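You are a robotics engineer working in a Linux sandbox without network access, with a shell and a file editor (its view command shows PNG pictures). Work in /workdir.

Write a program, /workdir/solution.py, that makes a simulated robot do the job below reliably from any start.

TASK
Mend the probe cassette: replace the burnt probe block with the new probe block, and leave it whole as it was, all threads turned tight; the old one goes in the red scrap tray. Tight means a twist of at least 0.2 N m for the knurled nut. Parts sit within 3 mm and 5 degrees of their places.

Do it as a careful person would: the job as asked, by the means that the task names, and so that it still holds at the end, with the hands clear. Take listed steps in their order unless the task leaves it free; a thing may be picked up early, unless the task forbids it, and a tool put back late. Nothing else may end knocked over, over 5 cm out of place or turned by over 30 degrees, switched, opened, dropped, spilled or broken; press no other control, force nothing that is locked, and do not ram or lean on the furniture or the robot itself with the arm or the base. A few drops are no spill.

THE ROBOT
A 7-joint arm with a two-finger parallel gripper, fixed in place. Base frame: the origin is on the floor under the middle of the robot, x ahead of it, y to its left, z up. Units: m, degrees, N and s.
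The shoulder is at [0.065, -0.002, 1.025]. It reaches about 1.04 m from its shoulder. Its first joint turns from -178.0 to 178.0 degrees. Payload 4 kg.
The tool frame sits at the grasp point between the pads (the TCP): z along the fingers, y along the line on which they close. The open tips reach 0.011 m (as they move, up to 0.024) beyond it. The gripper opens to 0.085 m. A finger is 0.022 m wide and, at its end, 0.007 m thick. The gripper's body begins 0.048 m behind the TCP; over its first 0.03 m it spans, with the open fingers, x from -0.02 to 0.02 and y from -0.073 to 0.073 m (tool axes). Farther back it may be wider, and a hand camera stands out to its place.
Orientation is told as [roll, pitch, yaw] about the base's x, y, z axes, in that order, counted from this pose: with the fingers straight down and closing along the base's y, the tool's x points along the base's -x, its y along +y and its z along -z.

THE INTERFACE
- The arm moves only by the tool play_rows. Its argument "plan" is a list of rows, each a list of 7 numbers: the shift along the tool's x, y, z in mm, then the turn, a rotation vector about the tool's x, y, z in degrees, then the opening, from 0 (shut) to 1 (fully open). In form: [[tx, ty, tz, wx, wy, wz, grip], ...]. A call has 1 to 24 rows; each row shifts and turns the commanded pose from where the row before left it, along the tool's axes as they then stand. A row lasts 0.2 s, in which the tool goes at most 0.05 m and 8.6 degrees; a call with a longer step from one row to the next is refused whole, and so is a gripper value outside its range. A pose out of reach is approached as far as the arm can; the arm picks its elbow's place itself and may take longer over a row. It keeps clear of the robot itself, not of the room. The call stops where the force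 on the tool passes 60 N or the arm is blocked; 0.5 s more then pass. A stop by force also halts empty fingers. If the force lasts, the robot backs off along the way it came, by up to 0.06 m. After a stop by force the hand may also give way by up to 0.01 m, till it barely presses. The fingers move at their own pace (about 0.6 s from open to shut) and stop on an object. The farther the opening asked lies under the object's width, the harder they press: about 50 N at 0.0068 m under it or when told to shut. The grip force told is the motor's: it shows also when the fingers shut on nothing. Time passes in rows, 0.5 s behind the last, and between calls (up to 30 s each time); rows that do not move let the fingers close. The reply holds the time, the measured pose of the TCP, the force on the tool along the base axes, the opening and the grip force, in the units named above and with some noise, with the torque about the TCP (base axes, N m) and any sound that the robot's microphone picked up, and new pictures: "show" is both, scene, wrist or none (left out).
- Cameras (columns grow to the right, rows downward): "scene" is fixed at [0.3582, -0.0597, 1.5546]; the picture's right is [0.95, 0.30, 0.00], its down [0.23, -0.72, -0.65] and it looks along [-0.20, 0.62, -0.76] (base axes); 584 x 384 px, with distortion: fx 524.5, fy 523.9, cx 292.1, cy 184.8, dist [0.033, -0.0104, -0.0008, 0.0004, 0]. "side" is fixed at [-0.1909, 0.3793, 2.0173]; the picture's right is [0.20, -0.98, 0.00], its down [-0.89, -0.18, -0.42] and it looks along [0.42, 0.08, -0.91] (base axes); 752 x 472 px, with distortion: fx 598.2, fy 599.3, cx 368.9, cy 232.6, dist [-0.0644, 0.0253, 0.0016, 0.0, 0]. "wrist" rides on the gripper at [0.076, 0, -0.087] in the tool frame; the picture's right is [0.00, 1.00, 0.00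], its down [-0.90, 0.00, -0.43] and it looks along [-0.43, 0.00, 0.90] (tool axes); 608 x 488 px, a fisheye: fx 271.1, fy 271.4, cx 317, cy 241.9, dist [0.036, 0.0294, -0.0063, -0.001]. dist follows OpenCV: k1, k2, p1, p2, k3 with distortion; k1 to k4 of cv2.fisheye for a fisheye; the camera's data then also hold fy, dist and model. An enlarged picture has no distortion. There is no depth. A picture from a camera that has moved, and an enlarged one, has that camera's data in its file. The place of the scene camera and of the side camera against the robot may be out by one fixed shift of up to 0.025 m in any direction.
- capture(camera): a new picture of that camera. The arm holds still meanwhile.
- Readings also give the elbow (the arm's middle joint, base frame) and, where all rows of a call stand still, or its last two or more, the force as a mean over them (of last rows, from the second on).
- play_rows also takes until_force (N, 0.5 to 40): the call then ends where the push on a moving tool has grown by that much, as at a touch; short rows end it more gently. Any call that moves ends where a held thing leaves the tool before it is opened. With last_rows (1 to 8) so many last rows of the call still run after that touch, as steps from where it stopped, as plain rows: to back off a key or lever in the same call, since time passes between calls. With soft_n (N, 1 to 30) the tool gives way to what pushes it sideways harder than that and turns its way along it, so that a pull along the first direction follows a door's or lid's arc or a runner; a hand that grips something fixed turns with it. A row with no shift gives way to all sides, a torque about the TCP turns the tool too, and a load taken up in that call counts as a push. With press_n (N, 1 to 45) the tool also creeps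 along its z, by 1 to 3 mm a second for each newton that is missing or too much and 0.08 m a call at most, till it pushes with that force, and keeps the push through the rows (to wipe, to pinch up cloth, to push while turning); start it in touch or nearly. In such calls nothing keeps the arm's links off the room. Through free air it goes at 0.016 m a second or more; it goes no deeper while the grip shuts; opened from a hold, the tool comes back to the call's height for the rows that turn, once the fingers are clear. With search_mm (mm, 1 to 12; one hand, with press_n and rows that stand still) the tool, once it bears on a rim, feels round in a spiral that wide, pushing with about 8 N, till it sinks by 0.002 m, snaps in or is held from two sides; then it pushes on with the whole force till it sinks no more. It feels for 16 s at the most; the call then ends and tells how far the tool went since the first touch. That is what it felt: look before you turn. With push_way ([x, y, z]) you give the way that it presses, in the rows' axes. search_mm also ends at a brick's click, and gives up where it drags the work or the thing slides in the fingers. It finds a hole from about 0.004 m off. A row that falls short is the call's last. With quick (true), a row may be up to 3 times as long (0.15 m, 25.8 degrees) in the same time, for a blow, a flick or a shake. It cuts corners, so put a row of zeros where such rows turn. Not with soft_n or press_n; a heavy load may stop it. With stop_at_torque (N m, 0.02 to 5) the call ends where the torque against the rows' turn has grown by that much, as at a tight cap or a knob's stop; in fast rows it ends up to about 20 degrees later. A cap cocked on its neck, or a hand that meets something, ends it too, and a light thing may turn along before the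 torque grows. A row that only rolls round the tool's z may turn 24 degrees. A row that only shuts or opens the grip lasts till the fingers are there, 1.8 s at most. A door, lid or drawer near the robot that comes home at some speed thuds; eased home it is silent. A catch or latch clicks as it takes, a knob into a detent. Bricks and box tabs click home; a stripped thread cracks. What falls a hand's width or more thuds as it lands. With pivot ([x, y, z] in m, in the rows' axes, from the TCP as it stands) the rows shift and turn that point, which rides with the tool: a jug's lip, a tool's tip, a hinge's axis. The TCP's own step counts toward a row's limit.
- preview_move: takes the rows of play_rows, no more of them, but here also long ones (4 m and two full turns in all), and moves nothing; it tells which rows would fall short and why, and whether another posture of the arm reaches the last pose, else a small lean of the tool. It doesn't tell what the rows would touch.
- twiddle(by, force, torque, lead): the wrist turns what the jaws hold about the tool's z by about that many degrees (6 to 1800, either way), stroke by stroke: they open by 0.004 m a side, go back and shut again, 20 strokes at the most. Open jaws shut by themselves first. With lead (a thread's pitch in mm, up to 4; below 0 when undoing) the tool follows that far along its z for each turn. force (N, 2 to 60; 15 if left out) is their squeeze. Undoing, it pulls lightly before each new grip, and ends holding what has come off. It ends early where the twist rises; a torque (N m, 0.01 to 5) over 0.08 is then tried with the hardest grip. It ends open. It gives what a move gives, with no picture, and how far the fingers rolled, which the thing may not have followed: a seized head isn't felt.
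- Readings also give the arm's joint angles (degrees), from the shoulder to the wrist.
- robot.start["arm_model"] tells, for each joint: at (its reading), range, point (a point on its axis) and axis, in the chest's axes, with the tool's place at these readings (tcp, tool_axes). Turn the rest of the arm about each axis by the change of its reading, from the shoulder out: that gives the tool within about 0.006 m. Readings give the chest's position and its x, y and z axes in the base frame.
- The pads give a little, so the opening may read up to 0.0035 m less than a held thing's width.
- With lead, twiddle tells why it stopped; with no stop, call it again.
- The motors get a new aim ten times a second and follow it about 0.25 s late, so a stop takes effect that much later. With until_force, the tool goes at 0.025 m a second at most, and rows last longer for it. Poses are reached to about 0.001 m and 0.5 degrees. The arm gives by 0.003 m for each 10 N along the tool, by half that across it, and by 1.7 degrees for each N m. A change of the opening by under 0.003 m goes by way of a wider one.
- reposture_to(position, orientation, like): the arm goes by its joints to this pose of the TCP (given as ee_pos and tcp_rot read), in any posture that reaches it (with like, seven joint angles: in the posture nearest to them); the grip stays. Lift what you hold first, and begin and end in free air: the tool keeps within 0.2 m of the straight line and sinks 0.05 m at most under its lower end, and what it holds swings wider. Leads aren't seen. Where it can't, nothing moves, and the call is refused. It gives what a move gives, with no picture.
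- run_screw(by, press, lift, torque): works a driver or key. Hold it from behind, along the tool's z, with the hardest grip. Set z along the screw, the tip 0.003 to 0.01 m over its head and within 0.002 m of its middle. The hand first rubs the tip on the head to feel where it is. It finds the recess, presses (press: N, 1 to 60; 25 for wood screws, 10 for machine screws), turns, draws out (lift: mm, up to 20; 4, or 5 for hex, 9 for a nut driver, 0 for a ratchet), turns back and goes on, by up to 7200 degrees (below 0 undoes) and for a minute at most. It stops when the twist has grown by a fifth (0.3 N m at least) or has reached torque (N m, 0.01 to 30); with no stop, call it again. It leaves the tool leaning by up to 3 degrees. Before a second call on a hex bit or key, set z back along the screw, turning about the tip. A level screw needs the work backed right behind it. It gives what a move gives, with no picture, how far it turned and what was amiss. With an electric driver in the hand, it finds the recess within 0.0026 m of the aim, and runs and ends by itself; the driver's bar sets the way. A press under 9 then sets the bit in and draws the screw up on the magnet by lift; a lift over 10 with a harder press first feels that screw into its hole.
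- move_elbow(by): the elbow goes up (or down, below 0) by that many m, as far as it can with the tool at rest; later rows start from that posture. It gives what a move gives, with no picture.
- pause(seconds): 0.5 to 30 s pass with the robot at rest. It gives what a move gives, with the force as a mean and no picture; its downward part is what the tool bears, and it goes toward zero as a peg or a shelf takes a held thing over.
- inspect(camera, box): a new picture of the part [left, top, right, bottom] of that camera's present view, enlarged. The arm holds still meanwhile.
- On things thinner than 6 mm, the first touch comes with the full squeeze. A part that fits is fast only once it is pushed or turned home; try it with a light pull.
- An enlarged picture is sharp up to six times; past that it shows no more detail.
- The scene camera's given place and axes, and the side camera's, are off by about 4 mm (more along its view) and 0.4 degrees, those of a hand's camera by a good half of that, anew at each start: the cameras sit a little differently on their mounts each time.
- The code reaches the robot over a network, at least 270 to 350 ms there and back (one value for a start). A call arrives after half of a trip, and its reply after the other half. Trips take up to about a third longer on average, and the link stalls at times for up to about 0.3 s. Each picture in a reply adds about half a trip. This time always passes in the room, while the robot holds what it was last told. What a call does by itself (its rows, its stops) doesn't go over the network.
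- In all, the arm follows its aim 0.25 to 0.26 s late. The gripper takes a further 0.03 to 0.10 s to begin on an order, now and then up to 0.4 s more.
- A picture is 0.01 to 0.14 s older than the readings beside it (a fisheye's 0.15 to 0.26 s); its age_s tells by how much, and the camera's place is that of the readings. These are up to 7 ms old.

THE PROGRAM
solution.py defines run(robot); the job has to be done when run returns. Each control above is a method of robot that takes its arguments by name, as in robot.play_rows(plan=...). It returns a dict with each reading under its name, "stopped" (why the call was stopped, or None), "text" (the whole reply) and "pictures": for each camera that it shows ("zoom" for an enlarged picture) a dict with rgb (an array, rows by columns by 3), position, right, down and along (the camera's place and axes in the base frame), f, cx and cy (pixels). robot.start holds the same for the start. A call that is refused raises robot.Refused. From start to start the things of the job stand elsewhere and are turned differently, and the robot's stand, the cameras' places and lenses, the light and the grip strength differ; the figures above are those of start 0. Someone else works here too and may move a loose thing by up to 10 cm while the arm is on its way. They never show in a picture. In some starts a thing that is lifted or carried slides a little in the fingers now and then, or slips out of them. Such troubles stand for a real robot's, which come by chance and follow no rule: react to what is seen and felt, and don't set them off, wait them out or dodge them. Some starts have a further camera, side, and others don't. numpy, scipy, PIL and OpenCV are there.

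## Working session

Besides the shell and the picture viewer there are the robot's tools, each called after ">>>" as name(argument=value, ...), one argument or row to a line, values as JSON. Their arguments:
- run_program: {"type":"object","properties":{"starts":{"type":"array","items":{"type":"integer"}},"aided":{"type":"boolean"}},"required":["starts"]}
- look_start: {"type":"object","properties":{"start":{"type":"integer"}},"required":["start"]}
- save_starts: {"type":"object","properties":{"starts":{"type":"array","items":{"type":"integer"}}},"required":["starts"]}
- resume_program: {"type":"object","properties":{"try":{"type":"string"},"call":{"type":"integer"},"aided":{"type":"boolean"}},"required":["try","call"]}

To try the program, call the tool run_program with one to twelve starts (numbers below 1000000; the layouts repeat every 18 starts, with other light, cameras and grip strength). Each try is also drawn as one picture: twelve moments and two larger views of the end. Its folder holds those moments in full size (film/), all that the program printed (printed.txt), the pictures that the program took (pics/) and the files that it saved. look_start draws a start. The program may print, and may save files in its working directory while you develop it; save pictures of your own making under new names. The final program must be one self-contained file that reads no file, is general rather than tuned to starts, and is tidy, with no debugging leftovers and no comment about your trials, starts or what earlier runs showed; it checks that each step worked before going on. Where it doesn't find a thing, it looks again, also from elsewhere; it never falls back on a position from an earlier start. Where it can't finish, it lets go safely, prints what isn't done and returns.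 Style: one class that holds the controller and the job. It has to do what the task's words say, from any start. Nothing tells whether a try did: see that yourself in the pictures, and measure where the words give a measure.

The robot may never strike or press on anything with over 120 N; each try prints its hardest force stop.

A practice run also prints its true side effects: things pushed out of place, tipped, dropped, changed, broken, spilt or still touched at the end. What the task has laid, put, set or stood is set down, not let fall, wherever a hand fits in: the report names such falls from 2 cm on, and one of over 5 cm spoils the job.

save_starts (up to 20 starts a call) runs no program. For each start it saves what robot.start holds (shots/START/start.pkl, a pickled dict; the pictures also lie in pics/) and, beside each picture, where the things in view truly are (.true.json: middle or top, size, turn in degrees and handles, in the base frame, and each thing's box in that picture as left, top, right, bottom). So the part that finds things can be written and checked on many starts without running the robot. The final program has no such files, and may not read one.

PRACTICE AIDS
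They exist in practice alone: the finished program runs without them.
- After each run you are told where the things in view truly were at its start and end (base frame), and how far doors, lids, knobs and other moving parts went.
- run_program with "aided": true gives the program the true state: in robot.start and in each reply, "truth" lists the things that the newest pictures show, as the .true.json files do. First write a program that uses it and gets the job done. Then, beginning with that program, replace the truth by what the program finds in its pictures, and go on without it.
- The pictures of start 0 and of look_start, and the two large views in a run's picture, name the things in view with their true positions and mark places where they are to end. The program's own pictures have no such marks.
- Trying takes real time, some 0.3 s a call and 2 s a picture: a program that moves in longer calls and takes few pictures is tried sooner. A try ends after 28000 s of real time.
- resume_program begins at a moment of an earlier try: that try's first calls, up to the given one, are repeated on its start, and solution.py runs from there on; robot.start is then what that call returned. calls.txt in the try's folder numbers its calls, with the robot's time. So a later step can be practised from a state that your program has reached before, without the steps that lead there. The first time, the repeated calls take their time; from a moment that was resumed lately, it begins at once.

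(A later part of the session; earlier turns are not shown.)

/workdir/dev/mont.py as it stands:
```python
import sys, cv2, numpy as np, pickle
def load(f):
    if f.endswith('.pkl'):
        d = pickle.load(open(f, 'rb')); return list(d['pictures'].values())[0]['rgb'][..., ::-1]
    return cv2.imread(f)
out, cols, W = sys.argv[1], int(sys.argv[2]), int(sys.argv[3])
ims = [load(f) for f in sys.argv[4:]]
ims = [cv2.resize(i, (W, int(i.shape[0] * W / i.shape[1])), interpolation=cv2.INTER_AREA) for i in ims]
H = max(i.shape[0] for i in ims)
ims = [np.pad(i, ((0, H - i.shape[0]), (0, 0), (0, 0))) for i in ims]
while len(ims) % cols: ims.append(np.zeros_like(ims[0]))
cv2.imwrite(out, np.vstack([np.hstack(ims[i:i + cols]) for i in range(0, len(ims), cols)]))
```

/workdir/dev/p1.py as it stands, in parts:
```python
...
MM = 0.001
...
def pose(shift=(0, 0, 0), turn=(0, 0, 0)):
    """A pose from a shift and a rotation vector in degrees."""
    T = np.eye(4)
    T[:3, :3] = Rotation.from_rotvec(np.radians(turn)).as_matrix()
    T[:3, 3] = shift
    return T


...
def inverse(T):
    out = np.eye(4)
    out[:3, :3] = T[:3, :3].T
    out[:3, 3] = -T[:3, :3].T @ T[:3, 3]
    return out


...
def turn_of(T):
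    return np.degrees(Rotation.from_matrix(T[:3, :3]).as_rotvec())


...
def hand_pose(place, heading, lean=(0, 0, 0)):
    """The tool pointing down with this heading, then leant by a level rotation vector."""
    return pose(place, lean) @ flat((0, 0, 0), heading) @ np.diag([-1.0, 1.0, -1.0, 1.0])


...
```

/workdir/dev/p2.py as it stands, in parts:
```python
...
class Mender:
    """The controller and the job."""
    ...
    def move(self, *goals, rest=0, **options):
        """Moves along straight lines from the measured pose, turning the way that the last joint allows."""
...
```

```bash
cd /workdir/runs/013_start11 && cut -c1-215 printed.txt | grep -v "stroke\|align left\|play 11\|whole ov" | awk '/done: tell/{p=1} p' | head -60; python ../../dev/mont.py /tmp/m.png 4 450 ov_035.jpg ov_036.jpg ov_037.jpg ov_038.jpg ov_039.jpg ov_040.jpg ov_041.jpg ov_042.jpg
```

```text
done: tell the burnt block
  396.6 #196 GRIP burnt probe block -> in the scrap tray: w 32 open 46 cost 0.00 lean 0 twist 82 strain 0.5 0.1s
  400.3 #200   see ov28 burnt probe block ok s 0.85 c 0.68 n 11 0.2s [487.3 60.8 755.6] yaw 89.8 tilt 0.5 centre [487.5   60.79 777.12] TRUE [488.  60. 775.] -90.0 0
  400.3 #200      kept [487.5 60.0 753.8] yaw 90.1 tilt 0.0 centre [487.48  60.01 775.33]
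  408.1 #204    play 13 {'until_force': 4} tcp [488.6  59.  787.4] F [-0.3, 0.1, -1.2] Tz 0.02 w 0.0463 0.0  
  415.2 #211   see ov29 burnt probe block ok s 0.84 c 0.62 n 44 0.3s [487.7 59.5 753.3] yaw 90.1 tilt 0.6 centre [487.82  59.69 774.84] TRUE [488.  60. 775.] -90.0 0
  415.2 #211   load True tcp-in-part [ 0.41 -0.23 33.57] z [  0.1  -0.  -57.3] y [ -0.  -57.3   0. ] bias [ 0.39 -0.   -0.5 ] centre [487.81  60.08 775.33]
  418.0 #212    play 6 {'until_force': 12} tcp [488.5  61.  802.9] F [-0.2, -0.3, 0.2] Tz -0.02 w 0.032 38.2  
  418.0 #212   pick True width 0.032 38.2
  419.4 #214   see ov30 burnt probe block ok s 0.87 c 0.67 n 44 0.4s [487.7 59.6 768.5] yaw 89.8 tilt 1.0 centre [487.9   59.95 789.99] TRUE [488.  61. 790.] -90.0 0
  419.4 #214   load True tcp-in-part [ 0.27 -0.25 33.42] z [  0.5  -0.  -57.3] y [  0.  -57.3   0. ] bias [ 0.39 -0.   -0.5 ] centre [487.9   60.34 790.49]
  419.4 #214 GOAL burnt probe block in the scrap tray [578.0 -150.0 743.8] yaw -29.9 tilt 0.0 rel [-210.21  -90.13] lean 1 twist -14 strain 0.1 0.0s
  426.5 #217   see ov31 scrap tray ok s 0.98 c 0.98 n 11 0.2s [577.9 -150.0 740.7] yaw 0.0 tilt 1.7 centre [ 578.19 -150.25  752.92] TRUE [ 578. -150.  752.] -90.0 0
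  426.5 #217      kept [577.9 -150.0 740.7] yaw 0.0 tilt 1.7 centre [ 578.19 -150.25  752.92]
  429.6 #218    play 8 {'until_force': 4} tcp [ 577.7 -151.8  807.6] F [-0.1, 0.5, 0.1] Tz 0.03 w 0.032 37.8  
  431.0 #220   see ov32 burnt probe block ok s 0.81 c 0.65 n 44 0.4s [577.3 -151.2 774.0] yaw -30.4 tilt 0.4 centre [ 577.21 -151.34  795.45] TRUE [ 578. -152.  796.] 150.0 1
  431.0 #220   load True tcp-in-part [ 0.4  -0.22 33.55] z [  0.34  -0.   -57.3 ] y [  0.  -57.3   0. ] bias [ 0.39 -0.   -0.5 ] centre [ 577.55 -151.53  795.95]
  436.4 #221    play 18 {'until_force': 4} tcp [ 578.4 -151.3  777.6] F [0.2, 0.1, 0.6] Tz 0.01 w 0.032 37.8 STOP stopped in row 18: the force on the tool changed by as much as was asked; the commanded pose now lies
  436.4 #221   set_down True in the scrap tray off [ 0.6  -0.8   0.22]
  441.7 #226   see ov33 burnt probe block ok s 0.86 c 0.78 n 11 0.3s [578.4 -151.7 744.4] yaw -30.6 tilt 0.4 centre [ 578.51 -151.52  765.86] TRUE [ 579. -152.  765.] 150.0 0
  441.7 #226      kept [578.4 -151.5 743.8] yaw -30.7 tilt 0.0 centre [ 578.36 -151.46  765.33]
done: put the burnt block in the tray
  441.7 #226 GRIP new probe block -> in its place: w 32 open 46 cost 0.00 lean 0 twist -87 strain 3.2 0.1s
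  447.1 #230   see ov34 new probe block ok s 0.91 c 0.90 n 11 0.2s [627.5 98.7 740.6] yaw 103.6 tilt 1.4 centre [627.68  98.22 762.12] TRUE [628.  99. 761.] -76.0 0
  447.1 #230      kept [627.6 98.4 739.8] yaw 103.4 tilt 0.0 centre [627.63  98.42 761.33]
  456.9 #236    play 13 {'until_force': 4} tcp [627.5  98.9 773. ] F [-0.4, 0.0, -1.3] Tz -0.03 w 0.0463 0.1  
  463.9 #243   see ov35 new probe block ok s 0.85 c 0.79 n 44 0.4s [626.7 99.7 738.8] yaw 103.7 tilt 0.8 centre [626.85  99.52 760.33] TRUE [627.  98. 761.] -76.0 0
  463.9 #243   load True tcp-in-part [-0.6  -0.26 33.28] z [ -0.5  -0.  -57.3] y [ 0.  57.3 -0. ] bias [ 0.78 -0.01 -1.  ] centre [627.05  98.75 761.33]
  466.8 #244    play 6 {'until_force': 12} tcp [628.4  97.5 787.7] F [0.4, 0.1, -0.8] Tz 0.02 w 0.0317 37.9  
  466.8 #244   pick True width 0.0317 37.9
  468.2 #246   see ov36 new probe block ok s 0.82 c 0.78 n 44 0.4s [628.1 99.3 753.0] yaw 102.7 tilt 1.2 centre [627.75  99.06 774.46] TRUE [628.  98. 776.] -76.0 0
  468.2 #246   load True tcp-in-part [-0.73 -0.04 33.45] z [ -0.32   0.   -57.3 ] y [-0.  57.3  0. ] bias [ 0.78 -0.01 -1.  ] centre [627.94  98.3  775.46]
  468.2 #246 GOAL new probe block in its place [487.8 60.2 753.8] yaw -90.0 tilt 0.0 rel [0. 0.] lean 0 twist 81 strain 0.5 0.0s
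  480.2 #251   see ov37 new probe block ok s 0.70 c 0.76 n 44 0.3s [486.5 60.7 763.5] yaw -90.3 tilt 6.2 centre [486.12  58.41 784.9 ] TRUE [486.  61. 786.] 90.0 0
  480.2 #251   load True tcp-in-part [-3.66  0.09 33.07] z [  6.03  -0.   -56.98] y [ 0.  57.3 -0. ] bias [ 0.78 -0.01 -1.  ] centre [486.11  59.2  785.91]
  480.2 #251 GOAL new probe block in its place [487.8 60.2 753.8] yaw -90.0 tilt 0.0 rel [0. 0.] lean 6 twist 81 strain 1.1 0.0s
  485.6 #253    play 10 {'until_force': 4} tcp [488.4  63.9 797.5] F [1.2, -0.5, 0.1] Tz -0.01 w 0.0317 37.5  
  487.0 #255   see ov38 new probe block ok s 0.87 c 0.77 n 44 0.4s [488.3 59.4 764.9] yaw -90.4 tilt 6.8 centre [488.53  61.94 786.26] TRUE [489.  62. 786.] 90.0 6
  487.0 #255   load True tcp-in-part [ 0.27  0.2  32.16] z [ -0.95   0.   -57.29] y [-0.  57.3  0. ] bias [ 0.78 -0.01 -1.  ] centre [488.52  62.82 787.18]
  487.0 #255 GOAL new probe block in its place [487.8 60.2 753.8] yaw -90.0 tilt 0.0 rel [0. 0.] lean 1 twist 82 strain 0.6 0.0s
  492.5 #257    play 10 {'until_force': 4} tcp [487.   60.5 796.7] F [0.1, 0.5, -0.2] Tz 0.0 w 0.0317 37.8  
  493.9 #259   see ov39 new probe block ok s 0.81 c 0.76 n 44 0.3s [486.7 63.9 764.0] yaw -90.4 tilt 8.2 centre [486.97  60.88 785.27] TRUE [487.  60. 785.] 90.0 1
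  493.9 #259   load True tcp-in-part [-0.19  0.29 32.3 ] z [  7.46   0.   -56.81] y [-0.  57.3  0. ] bias [ 0.78 -0.01 -1.  ] centre [486.95  61.65 786.29]
  493.9 #259 GOAL new probe block aside [560.0 244.0 739.8] yaw -150.0 tilt 0.0 rel [183.79 -72.22] lean 7 twist 4 strain 0.7 0.1s
  501.6 #261    play 13 {'until_force': 4} tcp [559.5 243.  782.1] F [0.5, 1.0, -0.4] Tz 0.0 w 0.0317 37.5  
  503.0 #263   see ov40 new probe block ok s 0.63 c 0.92 n 44 0.3s [553.6 240.0 748.9] yaw -149.6 tilt 18.6 centre [559.53 243.37 769.31] TRUE [558. 242. 771.] 30.0 7
  503.0 #263   load True tcp-in-part [ 4.84  0.21 32.85] z [-11.08   0.   -56.22] y [-0.  57.3  0. ] bias [ 0.78 -0.01 -1.  ] centre [560.31 243.83 770.2 ]
  503.0 #263 GOAL new probe block aside [640.0 36.0 739.8] yaw 180.0 tilt 0.0 rel [ -24.22 -152.18] lean 11 twist -4 strain 1.1 0.0s
  510.5 #265    play 14 {'until_force': 4} tcp [635.9  35.4 781.4] F [-0.2, -0.3, -0.4] Tz 0.0 w 0.0317 37.5  
  511.9 #267   see ov41 new probe block ok s 0.82 c 0.78 n 44 0.3s [642.9 35.3 747.4] yaw 179.3 tilt 15.1 centre [637.32  35.07 768.16] TRUE [638.  35. 770.] 0.0 11
  511.9 #267   load True tcp-in-part [-1.32 -0.14 34.1 ] z [  3.98   0.   -57.16] y [-0.  57.3  0. ] bias [ 0.78 -0.01 -1.  ] centre [637.9   35.07 769.29]
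  511.9 #267 GOAL new probe block aside [560.0 244.0 739.8] yaw -150.0 tilt 0.0 rel [183.79 -72.22] lean 4 twist 4 strain 0.4 0.0s
  519.2 #269    play 13 {'until_force': 4} tcp [561.  246.  783.9] F [-0.3, -0.6, -1.5] Tz -0.01 w 0.0317 37.3  
  520.6 #271   see ov42 new probe block ok s 0.81 c 0.80 n 44 0.4s [558.1 244.0 751.2] yaw -149.7 tilt 5.0 centre [559.63 245.07 772.58] TRUE [560. 245. 772.] 30.0 4
  520.6 #271   load True tcp-in-part [ 0.08 -0.06 32.41] z [ -0.81  -0.   -57.29] y [ 0.  57.3 -0. ] bias [ 0.78 -0.01 -1.  ] centre [560.37 245.51 773.52]
Stopped: the new probe block cannot be set down. Not done: seat the new block; put the retainer plate back; put the guide plate back; tighten the first nut; tighten the second nut; check the whole.
  523.2 #272    play 12 {'until_force': 4} tcp [560.6 245.5 773.6] F [-0.6, 0.6, 0.9] Tz 0.05 w 0.0317 37.9 STOP stopped in row 5: the force on the tool changed by as much as was asked; the commanded pose now lies o
  527.4 #275 END real 372
```

View /tmp/m.png

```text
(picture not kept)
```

```bash
cd /workdir/runs; for s in 3 7 9; do echo == $s; cut -c1-190 013_start$s/printed.txt | grep "GRIP\|GOAL\| NO \|SEEK\|slipp\|SOUND\|set_down\|search\|pick False\|nut turned\|load False" | sed 's/push_way.*\]}//' | cut -c1-150; done
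```

```text
== 3
   40.3 #22 SEEK scrap tray
   46.9 #26 SEEK new probe block
   46.9 #28 GRIP knurled nut -> aside: w 25 open 39 cost 0.00 lean 0 twist -8 strain 0.0 0.1s
  177.9 #72 GOAL knurled nut aside [349.3 392.9 740.0] yaw -90.0 tilt 0.0 rel [-79.06 113.23] lean 0 twist 6 strain 0.0 0.0s
  193.0 #78   set_down True aside off [ 1.02 -0.17  0.28]
  198.1 #83 GRIP knurled nut -> aside: w 25 open 39 cost 0.00 lean 0 twist 9 strain 0.0 0.0s
  330.5 #129 GOAL knurled nut aside [237.3 504.9 740.0] yaw -90.0 tilt 0.0 rel [ 79.34 113.04] lean 1 twist -11 strain 0.1 0.0s
  344.6 #134   set_down True aside off [ 0.33 -0.55  0.51]
  350.2 #139 GRIP guide plate -> aside: w 52 open 66 cost 0.00 lean 0 twist 75 strain 0.4 0.1s
  378.1 #159 GOAL guide plate aside [253.3 392.9 740.0] yaw 135.1 tilt 0.0 rel [-11.09 181.03] lean 0 twist 70 strain 0.4 0.1s
  390.4 #164   set_down False aside off [2.09 0.15 4.72]
  391.7 #165 GOAL guide plate aside [125.3 600.9 740.0] yaw 135.1 tilt 0.0 rel [226.43 124.17] lean 0 twist 51 strain 0.2 0.1s
  400.0 #169 GOAL guide plate aside [125.3 600.9 740.0] yaw 135.1 tilt 0.0 rel [226.43 124.17] lean 0 twist 51 strain 0.2 0.1s
  412.1 #174   set_down True aside off [ 0.49 -0.85 -0.47]
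  417.2 #179 GRIP retainer plate -> aside: w 44 open 58 cost 0.00 lean 0 twist 75 strain 0.4 0.1s
  441.3 #196 GOAL retainer plate aside [525.3 328.9 740.0] yaw 135.1 tilt 0.0 rel [-248.86   34.25] lean 0 twist 100 strain 0.7 0.0s
  455.3 #202   set_down True aside off [ 0.42 -1.29  0.18]
  465.7 #210 GRIP burnt probe block -> in the scrap tray: w 32 open 46 cost 0.00 lean 0 twist 75 strain 0.4 0.1s
  490.8 #229 GOAL burnt probe block in the scrap tray [585.3 444.3 744.0] yaw 45.1 tilt 0.0 rel [-209.86  -90.01] lean 1 twist 5 strain 0.1 0.0s
  508.2 #236   set_down True in the scrap tray off [ 0.82 -0.1  -0.13]
  513.8 #241 GRIP new probe block -> in its place: w 20 open 34 cost 0.15 lean 30 twist -17 strain 5.9 0.0s
  533.0 #252   pick False width 0.0339 0.1
  533.0 #252 GRIP new probe block -> in its place: w 20 open 34 cost 0.15 lean 30 twist -17 strain 4.0 0.1s
  557.8 #271 GOAL new probe block aside [221.3 664.9 740.0] yaw 180.0 tilt 0.0 rel [203.69  10.67] lean 30 twist 13 strain 3.0 0.0s
  571.2 #277   set_down True aside off [ 0.21  0.31 -0.4 ]
  576.8 #282 GRIP new probe block -> in its place: w 32 open 46 cost 0.00 lean 0 twist -77 strain 0.4 0.0s
  602.6 #299 GOAL new probe block in its place [373.1 528.7 754.0] yaw -44.9 tilt 0.0 rel [ 0. -0.] lean 1 twist 75 strain 0.5 0.0s
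  621.3 #308   set_down True in its place off [0.31 0.69 0.2 ]
  626.9 #313 GRIP retainer plate -> in its place: w 44 open 58 cost 0.00 lean 0 twist -81 strain 0.5 0.0s
  656.0 #332 GOAL retainer plate in its place [373.1 528.7 778.0] yaw 135.1 tilt 0.0 rel [-0. -0.] lean 0 twist -105 strain 0.8 0.0s
  676.1 #342   set_down True in its place off [-0.21  0.37  0.11]
  681.0 #347 GRIP guide plate -> in its place: w 52 open 66 cost 0.00 lean 0 twist 51 strain 0.2 0.0s
  708.3 #366   see ov53 guide plate NO s 0.25 c 0.00 n 11 0.3s [143.1 615.3 738.6] yaw 135.4 tilt 4.7 centre [143.44 615.75 745.6 ] TRUE [179. 653. 74
  708.3 #366   pick False width 0.0853 0.0
  708.3 #366 SEEK guide plate
  713.6 #370 GRIP guide plate -> in its place: w 52 open 66 cost 0.00 lean 0 twist 56 strain 5.2 0.0s
  738.7 #387 GOAL guide plate in its place [373.1 528.7 786.0] yaw 135.1 tilt 0.0 rel [-0.  0.] lean 0 twist 75 strain 0.4 0.0s
  752.8 #393   set_down True in its place off [ 0.59 -1.04  0.37]
  757.7 #398 GRIP knurled nut -> in its place: w 25 open 39 cost 0.00 lean 0 twist 6 strain 0.0 0.1s
  784.9 #418 GOAL knurled nut in its place [425.5 476.5 796.0] yaw -104.9 tilt 0.0 rel [-74.  -0.] lean 1 twist -8 strain 0.1 0.0s
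  799.5 #427   set_down True in its place off [ 0.27 -0.26 -0.08]
nut turned to 0.38 N m
  957.2 #495 GRIP knurled nut -> in its place: w 25 open 39 cost 0.00 lean 0 twist -10 strain 0.0 0.1s
  981.5 #513 GOAL knurled nut in its place [320.7 580.9 796.0] yaw -74.9 tilt 0.0 rel [74. -0.] lean 0 twist 9 strain 0.1 0.0s
 1016.1 #524    play 0 {'press_n': 5, 'search_mm': 2, ' tcp [321.  581.2 823.6] F [-0.9, 1.4, 4.4] Tz 0.05 w 0.0
 1016.1 #524   set_down True in its place off [ 1.58 -0.25 -2.94]
nut turned to 0.36 N m
 1177.0 #596 SEEK scrap tray
== 7
   38.8 #22 SEEK scrap tray
   45.1 #26 SEEK new probe block
   45.1 #28 GRIP knurled nut -> aside: w 25 open 39 cost 0.00 lean 0 twist -8 strain 0.0 0.1s
  193.8 #91 GOAL knurled nut aside [349.4 392.9 739.8] yaw -120.0 tilt 0.0 rel [-79.34 113.04] lean 1 twist 6 strain 0.1 0.0s
  208.6 #97   set_down True aside off [ 0.93 -0.4  -0.36]
  213.4 #102 GRIP knurled nut -> aside: w 25 open 39 cost 0.00 lean 0 twist 9 strain 0.0 0.0s
  356.8 #159 GOAL knurled nut aside [237.4 504.9 739.8] yaw -90.0 tilt 0.0 rel [ 79.05 113.24] lean 1 twist -11 strain 0.1 0.0s
  371.4 #165   set_down True aside off [ 0.4  -0.24  0.4 ]
  376.3 #170 GRIP guide plate -> aside: w 52 open 66 cost 0.00 lean 0 twist 75 strain 0.4 0.1s
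  403.1 #190 GOAL guide plate aside [253.4 392.9 739.8] yaw 134.9 tilt 0.0 rel [-11.54 181.01] lean 0 twist 70 strain 0.4 0.1s
  416.6 #196   set_down True aside off [ 1.31  0.24 -0.21]
  421.5 #201 GRIP retainer plate -> aside: w 44 open 58 cost 0.00 lean 0 twist 75 strain 0.4 0.1s
  446.7 #220 GOAL retainer plate aside [125.4 600.9 739.8] yaw 134.9 tilt 0.0 rel [226.12 124.73] lean 0 twist 51 strain 0.2 0.0s
  460.5 #226   set_down True aside off [ 0.82 -0.56  0.37]
  470.9 #234 GRIP burnt probe block -> in the scrap tray: w 32 open 46 cost 0.00 lean 0 twist 75 strain 0.4 0.1s
  492.1 #250 GOAL burnt probe block in the scrap tray [585.8 443.6 743.8] yaw 45.0 tilt 0.0 rel [-210.5   -90.58] lean 1 twist 5 strain 0.1 0.0s
  508.3 #257   set_down True in the scrap tray off [ 0.5  -0.13 -0.26]
  513.8 #262 GRIP new probe block -> in its place: w 32 open 46 cost 1.20 lean 0 twist 80 strain 2.5 0.1s
  540.9 #282 GOAL new probe block in its place [373.0 528.6 753.8] yaw 134.9 tilt 0.0 rel [-0.  0.] lean 1 twist 75 strain 0.5 0.0s
  557.9 #292   set_down True in its place off [0.59 0.15 0.52]
  563.2 #297 GRIP retainer plate -> in its place: w 44 open 58 cost 0.00 lean 0 twist 51 strain 0.2 0.0s
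  587.2 #315 GOAL retainer plate in its place [373.0 528.6 777.8] yaw 134.9 tilt 0.0 rel [ 0. -0.] lean 0 twist 75 strain 0.4 0.0s
  622.2 #325    play 0 {'press_n': 5, 'search_mm': 2, ' tcp [373.9 528.2 801.4] F [7.5, 2.0, 3.6] Tz 0.9 w 0.0439 37.2  
  622.2 #325   set_down True in its place off [-1.07 -0.4  -0.17]
  627.4 #330 GRIP guide plate -> in its place: w 52 open 66 cost 0.00 lean 0 twist 70 strain 0.3 0.0s
  650.9 #347 GOAL guide plate in its place [373.0 528.6 785.8] yaw 134.9 tilt 0.0 rel [-0.  0.] lean 0 twist 75 strain 0.4 0.0s
  667.5 #356   set_down True in its place off [-1.37 -0.79  0.32]
  672.7 #361 GRIP knurled nut -> in its place: w 25 open 39 cost 0.00 lean 0 twist 5 strain 0.0 0.1s
  697.9 #381 GOAL knurled nut in its place [425.3 476.3 795.8] yaw -135.1 tilt 0.0 rel [-74.   0.] lean 0 twist -8 strain 0.0 0.0s
  712.2 #390   set_down True in its place off [ 0.4  -0.13  0.2 ]
nut turned to 0.37 N m
  862.8 #458 GRIP knurled nut -> in its place: w 25 open 39 cost 0.00 lean 0 twist -11 strain 0.0 0.1s
  875.7 #466   pick False width 0.0397 0.1
  875.7 #466 GRIP knurled nut -> in its place: w 25 open 39 cost 0.00 lean 0 twist -11 strain 0.0 0.1s
  895.7 #483 GOAL knurled nut in its place [320.8 581.0 795.8] yaw -75.1 tilt 0.0 rel [74.  0.] lean 1 twist 9 strain 0.1 0.0s
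  914.2 #493    play 0 {'press_n': 5, 'search_mm': 2, ' tcp [320.9 581.3 824. ] F [-1.3, 0.6, 0.1] Tz -0.03 w 0.024
  914.2 #493   set_down True in its place off [ 2.   -1.01 -2.22]
nut turned to 0.41 N m
 1049.4 #550 SEEK scrap tray
== 9
   39.5 #22 SEEK scrap tray
   46.0 #26 SEEK new probe block
   46.0 #28 GRIP knurled nut -> aside: w 25 open 39 cost 0.00 lean 0 twist -12 strain 0.0 0.1s
  183.6 #74 GOAL knurled nut aside [349.3 463.6 739.7] yaw -90.0 tilt 0.0 rel [-79.11 113.2 ] lean 1 twist 1 strain 0.1 0.0s
  198.7 #80   set_down True aside off [0.04 0.65 0.62]
  204.2 #85 GRIP knurled nut -> aside: w 25 open 39 cost 0.00 lean 0 twist 6 strain 1.0 0.0s
  347.2 #133 GOAL knurled nut aside [301.3 511.6 739.7] yaw -90.0 tilt 0.0 rel [-11.23 113.15] lean 2 twist -5 strain 0.2 0.0s
  362.5 #139   set_down True aside off [-0.2  -0.36  0.7 ]
  367.6 #144 GRIP guide plate -> aside: w 52 open 66 cost 0.00 lean 0 twist 72 strain 0.4 0.1s
  391.4 #161 GOAL guide plate aside [285.3 431.6 739.7] yaw 135.0 tilt 0.0 rel [-56.43 181.06] lean 0 twist 72 strain 0.4 0.1s
  403.9 #166   set_down True aside off [-0.14 -0.42  0.02]
  409.1 #171 GRIP retainer plate -> aside: w 44 open 58 cost 0.00 lean 0 twist 72 strain 0.4 0.1s
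  437.3 #191 GOAL retainer plate aside [525.3 399.6 739.7] yaw 135.0 tilt 0.0 rel [-248.88   34.13] lean 0 twist 94 strain 0.6 0.0s
  449.9 #196   set_down True aside off [ 0.95  0.4  -0.32]
  459.9 #204 GRIP burnt probe block -> in the scrap tray: w 32 open 46 cost 0.00 lean 0 twist 72 strain 0.4 0.1s
  485.6 #224 GOAL burnt probe block in the scrap tray [571.3 501.1 743.7] yaw 45.0 tilt 0.0 rel [-209.87  -70.37] lean 1 twist 0 strain 1.3 0.0s
  502.3 #231   set_down True in the scrap tray off [ 0.14  0.37 -0.62]
  508.0 #236 GRIP new probe block -> in its place: w 32 open 46 cost 0.00 lean 0 twist 13 strain 4.4 0.2s
  533.6 #254 GOAL new probe block in its place [373.0 599.5 753.7] yaw 135.1 tilt 0.0 rel [0. 0.] lean 1 twist 72 strain 0.4 0.0s
  550.5 #263   set_down True in its place off [-0.66 -0.39  0.35]
  556.0 #268 GRIP retainer plate -> in its place: w 44 open 58 cost 0.00 lean 0 twist -86 strain 0.5 0.0s
  586.4 #289 GOAL retainer plate in its place [373.0 599.5 777.7] yaw 135.1 tilt 0.0 rel [0. 0.] lean 0 twist -108 strain 0.8 0.0s
  606.3 #299   set_down True in its place off [ 0.53 -0.07  0.07]
  611.7 #304 GRIP guide plate -> in its place: w 52 open 66 cost 0.00 lean 0 twist 72 strain 0.4 0.0s
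  639.2 #322 GOAL guide plate in its place [373.0 599.5 785.7] yaw 135.1 tilt 0.0 rel [0. 0.] lean 0 twist 72 strain 0.4 0.0s
  656.5 #331   set_down True in its place off [ 0.37 -0.1   0.57]
  661.4 #336 GRIP knurled nut -> in its place: w 25 open 39 cost 0.00 lean 0 twist 2 strain 0.0 0.1s
  686.5 #355 GOAL knurled nut in its place [425.4 547.2 795.7] yaw -104.9 tilt 0.0 rel [-74.   0.] lean 2 twist -12 strain 0.2 0.0s
  717.5 #365    play 0 {'press_n': 5, 'search_mm': 2, ' tcp [425.2 546.8 823.5] F [4.5, 5.7, 2.2] Tz 0.05 w 0.0247
  717.5 #365   set_down True in its place off [ 0.49  0.49 -0.11]
nut turned to 0.38 N m
  863.2 #422 GRIP knurled nut -> in its place: w 25 open 39 cost 0.00 lean 0 twist -6 strain 0.0 0.1s
  889.9 #442 GOAL knurled nut in its place [320.6 651.7 795.7] yaw 45.1 tilt 0.0 rel [74.  0.] lean 3 twist 126 strain 1.4 0.0s
  907.2 #451   set_down True in its place off [ 1.31 -0.08 -0.58]
nut turned to 0.40 N m
 1052.1 #510 SEEK scrap tray
```

```bash
cd /workdir/runs; f(){ awk -v a=$2 -v b=$3 '$1+0>=a && $1+0<=b' 013_start$1/printed.txt | sed 's/push_way.*\]}//' | cut -c1-${4:-235}; echo; }; f 3 372 413; f 3 513 560; f 3 981 1035 330; f 7 596 628 330; f 7 862 920 330; f 9 686 725 330
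```

```text
  372.7 #156   see ov19 guide plate ok s 0.97 c 0.85 n 44 0.6s [372.6 528.5 786.1] yaw 135.0 tilt 0.3 centre [372.65 528.51 793.14] TRUE [373. 529. 793.] -45.0 0
  372.7 #156   load True tcp-in-part [ 1.15 -0.12 21.9 ] z [ -0.2  -0.  -57.3] y [  0.  -57.3   0. ] bias [-0.11  0.    0.14] centre [372.73 528.43 792.99]
  376.6 #157    play 9 {'until_force': 12} tcp [373.6 528.6 834.6] F [0.0, 0.2, -0.3] Tz -0.02 w 0.0519 36.4  
  376.6 #157   pick True width 0.0519 36.4
  378.1 #159   see ov20 guide plate ok s 0.98 c 0.85 n 44 0.6s [374.3 527.6 812.6] yaw 135.0 tilt 0.5 centre [374.35 527.68 819.58] TRUE [375. 528. 820.] -45.0 0
  378.1 #159   load True tcp-in-part [ 1.14 -0.14 21.86] z [ -0.08  -0.   -57.3 ] y [  0.  -57.3   0. ] bias [-0.11  0.    0.14] centre [374.43 527.61 819.44]
  378.1 #159 GOAL guide plate aside [253.3 392.9 740.0] yaw 135.1 tilt 0.0 rel [-11.09 181.03] lean 0 twist 70 strain 0.4 0.1s
  385.8 #161    play 14 {'until_force': 4} tcp [251.8 395.4 772.4] F [-0.6, 0.4, -1.2] Tz 0.0 w 0.0519 36.1  
  387.2 #163   see ov21 guide plate ok s 0.97 c 0.83 n 44 0.6s [252.3 394.4 750.5] yaw 134.9 tilt 0.9 centre [252.42 394.49 757.46] TRUE [252. 395. 758.] -45.0 1
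  387.2 #163   load True tcp-in-part [ 1.18 -0.13 21.88] z [  0.04  -0.   -57.3 ] y [  0.  -57.3   0. ] bias [-0.11  0.    0.14] centre [252.5  394.41 757.32]
  390.4 #164    play 8 {'until_force': 4} tcp [251.1 395.3 766.6] F [-0.3, -0.7, -0.7] Tz -0.02 w 0.0519 34.0 STOP stopped in row 6: the force on the tool changed by as much as was asked; the commanded pose now lies on the row's line, 
  390.4 #164   set_down False aside off [2.09 0.15 4.72]
  391.7 #165    play 2 {'until_force': 15} tcp [252.  394.4 771.9] F [-0.3, 0.4, 0.1] Tz -0.04 w 0.0519 34.3  
  391.7 #165 GOAL guide plate aside [125.3 600.9 740.0] yaw 135.1 tilt 0.0 rel [226.43 124.17] lean 0 twist 51 strain 0.2 0.1s
  398.5 #167    play 14 {'until_force': 4} tcp [124.  601.8 771.5] F [-0.5, 0.7, -1.2] Tz -0.02 w 0.0519 34.6  
  400.0 #169   see ov22 guide plate ok s 0.99 c 0.82 n 44 0.6s [124.7 600.8 744.6] yaw 134.9 tilt 0.2 centre [124.7  600.77 751.63] TRUE [125. 601. 752.] -45.0 0
  400.0 #169   load True tcp-in-part [ 1.44 -0.15 26.71] z [  0.19   0.   -57.3 ] y [ -0.  -57.3  -0. ] bias [-0.11  0.    0.14] centre [124.78 600.7  751.49]
  400.0 #169 GOAL guide plate aside [125.3 600.9 740.0] yaw 135.1 tilt 0.0 rel [226.43 124.17] lean 0 twist 51 strain 0.2 0.1s
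  406.8 #171    play 13 {'until_force': 4} tcp [124.5 602.3 775.9] F [0.4, 0.0, -0.9] Tz -0.01 w 0.0519 34.1  
  408.3 #173   see ov23 guide plate ok s 0.97 c 0.82 n 44 0.7s [125.3 601.4 750.0] yaw 135.0 tilt 0.3 centre [125.22 601.41 756.97] TRUE [125. 601. 757.] -45.0 0
  408.3 #173   load True tcp-in-part [ 1.45 -0.12 26.68] z [  0.23   0.   -57.3 ] y [ -0.  -57.3  -0. ] bias [-0.11  0.    0.14] centre [125.3  601.33 756.83]
  412.1 #174    play 8 {'until_force': 4} tcp [124.6 603.1 766.2] F [0.1, -1.9, 0.0] Tz 0.01 w 0.0519 34.1 STOP stopped in row 8: the force on the tool changed by as much as was asked; the commanded pose now lies on the row's line, as 
  412.1 #174   set_down True aside off [ 0.49 -0.85 -0.47]

  513.8 #241   see ov35 burnt probe block ok s 0.80 c 0.64 n 11 0.2s [585.9 445.5 744.8] yaw 45.4 tilt 1.2 centre [586.16 445.82 766.28] TRUE [586. 446. 765.] -135.0 0
  513.8 #241      kept [585.9 445.5 744.0] yaw 45.3 tilt 0.0 centre [585.88 445.52 765.49]
  513.8 #241 GRIP new probe block -> in its place: w 20 open 34 cost 0.15 lean 30 twist -17 strain 5.9 0.0s
  520.1 #245   see ov36 new probe block ok s 0.99 c 0.97 n 11 0.2s [354.5 773.0 740.3] yaw 142.7 tilt 0.2 centre [354.51 772.89 761.8 ] TRUE [355. 773. 761.] 143.0 0
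  520.1 #245      kept [354.5 772.8 740.0] yaw 142.7 tilt 0.0 centre [354.51 772.85 761.49]
  527.7 #250    align left [-0.21 -0.48 -1.11] 0.31
  531.5 #251    play 15 {'until_force': 4} tcp [349.  763.  771.5] F [-0.2, -0.7, -1.0] Tz -0.04 w 0.0339 0.0  
  533.0 #252   pick False width 0.0339 0.1
  533.0 #252 GRIP new probe block -> in its place: w 20 open 34 cost 0.15 lean 30 twist -17 strain 4.0 0.1s
  536.4 #256   see ov37 new probe block ok s 0.97 c 0.98 n 11 0.2s [354.3 772.7 740.3] yaw 142.7 tilt 0.2 centre [354.4  772.74 761.84] TRUE [355. 773. 761.] 143.0 0
  536.4 #256      kept [354.4 772.7 740.0] yaw 142.7 tilt 0.0 centre [354.42 772.73 761.49]
  543.6 #261    align left [ 0.59  0.51 -0.21] 0.38
  547.2 #262    play 14 {'until_force': 4} tcp [350.5 767.9 772.3] F [0.3, 0.9, -0.3] Tz -0.02 w 0.0339 0.0  
  553.3 #268   see ov38 new probe block ok s 0.96 c 0.95 n 44 0.3s [353.9 773.3 740.5] yaw 142.2 tilt 1.0 centre [354.16 773.02 762.01] TRUE [354. 773. 761.] 143.0 0
  553.3 #268   load True tcp-in-part [-0.16  8.41 32.12] z [ -0.   -28.56 -49.68] y [-57.3  -0.    0. ] bias [-0.31  0.01  0.42] centre [354.13 772.97 761.49]
  556.3 #269    play 6 {'until_force': 12} tcp [348.7 766.  787. ] F [-0.1, 0.2, 0.3] Tz -0.01 w 0.0196 36.1  
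  556.3 #269   pick True width 0.0196 36.1
  557.8 #271   see ov39 new probe block ok s 0.93 c 0.91 n 44 0.3s [353.4 773.1 755.1] yaw 142.2 tilt 1.2 centre [353.74 772.8  776.55] TRUE [354. 773. 776.] 143.0 0
  557.8 #271   load True tcp-in-part [-0.16  8.4  32.27] z [ -0.   -28.63 -49.63] y [-57.3  -0.    0. ] bias [-0.31  0.01  0.42] centre [353.71 772.75 776.03]
  557.8 #271 GOAL new probe block aside [221.3 664.9 740.0] yaw 180.0 tilt 0.0 rel [203.69  10.67] lean 30 twist 13 strain 3.0 0.0s

  981.5 #513   see ov69 knurled nut ok s 0.88 c 0.98 n 44 0.3s [235.9 504.0 755.4] yaw -89.1 tilt 0.6 centre [236.02 504.02 764.43] TRUE [236. 505. 765.] 76.0 1
  981.5 #513   load True tcp-in-part [-0.81  0.41 29.26] z [ -0.39   0.22 -57.3 ] y [28.65 49.62  0.  ] bias [-0.42  0.01  0.58] centre [235.82 503.65 763.84]
  981.5 #513 GOAL knurled nut in its place [320.7 580.9 796.0] yaw -74.9 tilt 0.0 rel [74. -0.] lean 0 twist 9 strain 0.1 0.0s
  986.5 #515    play 3 {'until_force': 4} tcp [322.6 582.2 837.7] F [0.3, 0.5, -0.1] Tz 0.01 w 0.0251 35.6  
  988.0 #517   see ov70 knurled nut ok s 0.92 c 1.00 n 44 0.3s [323.0 581.2 807.5] yaw -74.1 tilt 2.8 centre [322.66 581.01 816.5 ] TRUE [323. 582. 818.] 90.0 1
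  988.0 #517   load True tcp-in-part [-2.12  0.94 30.52] z [  1.33  -0.77 -57.28] y [28.65 49.62 -0.  ] bias [-0.42  0.01  0.58] centre [322.57 580.6  815.92]
  994.6 #522    align left [-0.03  0.23  1.01] 0.19
  997.4 #523    play 14 {'until_force': 4} tcp [321.5 582.3 831.6] F [0.1, -0.5, -0.1] Tz 0.01 w 0.0251 35.9 STOP stopped in row 9: the force on the tool changed by as much as was asked; the commanded pose now lies on the row's line, as far along as the tool got 
 1016.1 #524    play 0 {'press_n': 5, 'search_mm': 2, ' tcp [321.  581.2 823.6] F [-0.9, 1.4, 4.4] Tz 0.05 w 0.0247 35.5  
 1016.1 #524   set_down True in its place off [ 1.58 -0.25 -2.94]
 1022.1 #529   see ov71 knurled nut ok s 0.90 c 0.98 n 11 0.2s [320.9 581.3 794.9] yaw -76.4 tilt 4.3 centre [320.8  580.67 803.86] TRUE [321. 581. 805.] 89.0 0
 1022.1 #529      kept [320.8 580.1 794.6] yaw -76.0 tilt 0.0 centre [320.83 580.08 803.57]
 1033.0 #534    play 6 {'until_force': 4} tcp [321.7 580.9 822. ] F [-1.1, -0.3, -0.2] Tz -0.01 w 0.0366 0.0  

  598.8 #323    align left [-0.21  0.69  0.17] 0.14
  604.1 #324    play 30 {'until_force': 4} tcp [372.3 528.7 807.4] F [1.3, 0.2, -0.2] Tz -0.1 w 0.0439 36.8 STOP stopped in row 23: the force on the tool changed by as much as was asked; the commanded pose now lies on the row's line, as far along as the tool got 
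  622.2 #325    play 0 {'press_n': 5, 'search_mm': 2, ' tcp [373.9 528.2 801.4] F [7.5, 2.0, 3.6] Tz 0.9 w 0.0439 37.2  
  622.2 #325   set_down True in its place off [-1.07 -0.4  -0.17]
  627.4 #330   see ov43 retainer plate ok s 0.95 c 0.90 n 11 0.2s [373.7 528.2 777.9] yaw 134.3 tilt 0.2 centre [373.74 528.16 781.9 ] TRUE [374. 528. 782.] -46.0 0
  627.4 #330      kept [373.7 528.2 777.8] yaw 134.3 tilt 0.0 centre [373.74 528.16 781.8 ]
  627.4 #330 GRIP guide plate -> in its place: w 52 open 66 cost 0.00 lean 0 twist 70 strain 0.3 0.0s

  862.8 #457   see ov54 knurled nut ok s 0.91 c 0.98 n 11 0.2s [425.8 476.3 790.8] yaw -47.9 tilt 0.4 centre [425.73 476.32 799.8 ] TRUE [426. 477. 799.] 28.0 0
  862.8 #457      kept [426.1 475.9 789.8] yaw -47.8 tilt 0.0 centre [426.07 475.91 798.81]
  862.8 #458   see ov55 knurled nut ok s 0.93 c 0.98 n 11 0.2s [425.8 476.3 790.7] yaw -47.8 tilt 0.5 centre [425.75 476.29 799.72] TRUE [426. 477. 799.] 28.0 0
  862.8 #458      kept [426.1 475.9 789.8] yaw -47.9 tilt 0.0 centre [426.06 475.92 798.81]
  862.8 #458 GRIP knurled nut -> in its place: w 25 open 39 cost 0.00 lean 0 twist -11 strain 0.0 0.1s
  868.8 #462   see ov56 knurled nut ok s 1.00 c 0.91 n 11 0.2s [237.5 504.7 740.2] yaw -89.4 tilt 0.7 centre [237.39 504.61 749.17] TRUE [238. 505. 749.] 75.0 0
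  868.8 #462      kept [237.3 504.4 739.8] yaw -89.6 tilt 0.0 centre [237.27 504.43 748.8 ]
  874.6 #465    play 6 {'until_force': 4} tcp [237.  500.9 767.5] F [0.2, 0.1, -0.5] Tz 0.01 w 0.0397 0.1  
  875.7 #466   pick False width 0.0397 0.1
  875.7 #466 GRIP knurled nut -> in its place: w 25 open 39 cost 0.00 lean 0 twist -11 strain 0.0 0.1s
  878.8 #470   see ov57 knurled nut ok s 1.00 c 0.91 n 11 0.2s [237.6 504.9 740.6] yaw -89.7 tilt 0.7 centre [237.49 504.82 749.61] TRUE [238. 505. 749.] 75.0 0
  878.8 #470      kept [237.3 504.5 739.8] yaw -90.1 tilt 0.0 centre [237.29 504.45 748.81]
  885.6 #475    align left [ 0.19  0.55 -0.19] 0.29
  887.6 #476    play 6 {'until_force': 4} tcp [236.7 505.6 766.7] F [-0.2, 0.0, -0.6] Tz 0.01 w 0.0392 0.0  
  891.5 #480   see ov58 knurled nut ok s 0.96 c 0.97 n 44 0.3s [237.0 504.8 740.6] yaw -90.0 tilt 1.0 centre [237.11 504.8  749.58] TRUE [237. 505. 749.] 75.0 1
  891.5 #480   load True tcp-in-part [-0.28  0.34 28.3 ] z [ -0.42   0.24 -57.3 ] y [28.65 49.62  0.  ] bias [-0.56  0.    0.77] centre [236.84 504.31 748.81]
  894.4 #481    play 6 {'until_force': 12} tcp [237.6 504.  785.6] F [-0.8, 0.5, -0.3] Tz -0.04 w 0.0252 34.0  
  894.4 #481   pick True width 0.0252 34.0
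  895.7 #483   see ov59 knurled nut ok s 0.92 c 0.98 n 44 0.3s [237.7 503.6 757.2] yaw -89.5 tilt 1.7 centre [237.47 503.54 766.23] TRUE [238. 504. 767.] 75.0 1
  895.7 #483   load True tcp-in-part [-1.28  0.84 28.91] z [  0.86  -0.49 -57.29] y [28.65 49.62 -0.  ] bias [-0.56  0.    0.77] centre [237.2  503.06 765.46]
  895.7 #483 GOAL knurled nut in its place [320.8 581.0 795.8] yaw -75.1 tilt 0.0 rel [74.  0.] lean 1 twist 9 strain 0.1 0.0s
  900.2 #485    play 2 {'until_force': 4} tcp [320.7 581.9 837.2] F [0.2, 0.0, -0.4] Tz 0.0 w 0.0252 34.8  
  901.5 #487   see ov60 knurled nut ok s 0.89 c 1.00 n 44 0.3s [320.7 580.2 807.9] yaw -74.0 tilt 2.1 centre [320.34 580.15 816.93] TRUE [321. 582. 818.] 90.0 2
  901.5 #487   load True tcp-in-part [-2.34  1.24 30.4 ] z [  1.42  -0.82 -57.28] y [28.65 49.62 -0.  ] bias [-0.56  0.    0.77] centre [320.2  579.6  816.17]
  906.4 #491    align left [-0.02  0.52  0.21] 0.25
  909.0 #492    play 15 {'until_force': 4} tcp [321.4 583.1 832.1] F [-0.1, 0.2, 0.5] Tz -0.01 w 0.0252 34.2 STOP stopped in row 8: the force on the tool changed by as much as was asked; the commanded pose now lies on the row's line, as far along as the tool got 
  914.2 #493    play 0 {'press_n': 5, 'search_mm': 2, ' tcp [320.9 581.3 824. ] F [-1.3, 0.6, 0.1] Tz -0.03 w 0.0246 33.9 STOP stopped in row 4: it sank and bears again, or is held from two sides; the commanded pose is now the measured one 
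  914.2 #493   set_down True in its place off [ 2.   -1.01 -2.22]
  919.5 #498   see ov61 knurled nut ok s 0.85 c 0.98 n 11 0.2s [320.4 581.0 794.9] yaw -76.3 tilt 4.1 centre [320.65 580.37 803.9 ] TRUE [321. 581. 805.] 89.0 0
  919.5 #498      kept [320.4 579.6 793.8] yaw -76.6 tilt 0.0 centre [320.38 579.61 802.75]

  686.5 #355   see ov51 knurled nut ok s 0.90 c 0.98 n 44 0.3s [350.4 463.6 755.6] yaw -90.0 tilt 2.2 centre [350.41 463.27 764.55] TRUE [350. 464. 764.] 75.0 1
  686.5 #355   load True tcp-in-part [ 0.42 -0.62 26.5 ] z [  1.39  -0.8  -57.28] y [28.65 49.62  0.  ] bias [ 0.92  0.03 -1.28] centre [350.88 464.05 765.83]
  686.5 #355 GOAL knurled nut in its place [425.4 547.2 795.7] yaw -104.9 tilt 0.0 rel [-74.   0.] lean 2 twist -12 strain 0.2 0.0s
  691.0 #357    play 2 {'until_force': 4} tcp [423.4 546.1 834.2] F [-0.3, 0.3, -1.0] Tz -0.02 w 0.0254 32.5  
  692.5 #359   see ov52 knurled nut ok s 0.91 c 1.00 n 44 0.3s [422.8 544.9 805.1] yaw -105.4 tilt 0.6 centre [422.9  544.9  814.14] TRUE [424. 546. 815.] 60.0 2
  692.5 #359   load True tcp-in-part [-0.23 -0.35 27.91] z [  0.99  -0.57 -57.29] y [28.65 49.62  0.  ] bias [ 0.92  0.03 -1.28] centre [423.59 545.56 815.39]
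  697.5 #363    align left [-0.39 -0.79  0.31] 0.14
  699.6 #364    play 14 {'until_force': 4} tcp [425.3 548.  831. ] F [1.0, -0.5, -0.4] Tz 0.02 w 0.0254 32.5 STOP stopped in row 6: the force on the tool changed by as much as was asked; the commanded pose now lies on the row's line, as far along as the tool got 
  717.5 #365    play 0 {'press_n': 5, 'search_mm': 2, ' tcp [425.2 546.8 823.5] F [4.5, 5.7, 2.2] Tz 0.05 w 0.0247 31.9  
  717.5 #365   set_down True in its place off [ 0.49  0.49 -0.11]
  723.2 #370   see ov53 knurled nut ok s 0.95 c 0.98 n 11 0.3s [425.5 547.2 795.0] yaw -105.8 tilt 3.1 centre [425.45 546.74 803.95] TRUE [426. 547. 805.] 60.0 0
  723.2 #370      kept [426.0 547.2 796.8] yaw -105.7 tilt 0.0 centre [425.98 547.22 805.77]
```

```bash
cd /workdir && cat dev/p1.py dev/p2.py > /tmp/core.py && cat /tmp/core.py - > solution.py <<'E'

np.set_printoptions(suppress=True, linewidth=200, precision=1, sign=' ')
def run(robot):
    m = Mender(robot); C = [m.tool.copy()]
    play = m.play
    def tracked(steps, rest=0, **k):
        for s in steps: C[0] = C[0] @ pose(np.array(s[:3]) * MM, s[3:])
        r = play(steps, rest, **k)
        print(f"  {m.reading['clock']:6.1f} n{len(steps)} r{rest} {k} meas-cmd", (m.tool - C[0])[:3, 3] * 1000, turn_of(m.tool @ inverse(C[0])) , 'pos', m.tool[:3, 3] * 1000)
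        return r
    m.play = tracked
    def to(T, **k):
        m.tool = C[0].copy(); m.move(T, **k)
    def by(v, n=1, rest=0, **k):
        m.play([[*np.array(v) @ C[0][:3, :3] / n, 0, 0, 0]] * n, rest, **k)
    for place, heading in (((0.237, 0.504, 0.90), -125), ((0.321, 0.581, 0.88), -40), ((0.488, 0.1, 0.88), 100)):
        print('PLACE', place)
        to(hand_pose(place, heading))
        for _ in range(4): m.play([], 1)
        m.play([], 10)
        print('down'); by((0, 0, -30))
        for _ in range(3): m.play([], 1)
        print('small steps y')
        for _ in range(5): by((0, 0.5, 0))
        m.play([], 5)
        for _ in range(5): by((0, -0.5, 0))
        m.play([], 5)
        print('small steps x')
        for _ in range(4): by((0.5, 0, 0))
        m.play([], 5)
        print('guarded down'); by((0, 0, -18), 6, until_force=4)
        for _ in range(2): m.play([], 1)
        print('guarded down'); by((0, 0, -12), 10, until_force=4)
        for _ in range(2): m.play([], 1)
        print('up'); by((0, 0, 20), 1)
        print('down slowly'); by((0, 0, -10), 8)
        by((0, 0, -5), 4); by((0, 0, -5), 4)
        by((0, 0, 60), 2)
E
```

```text
(no output)
```

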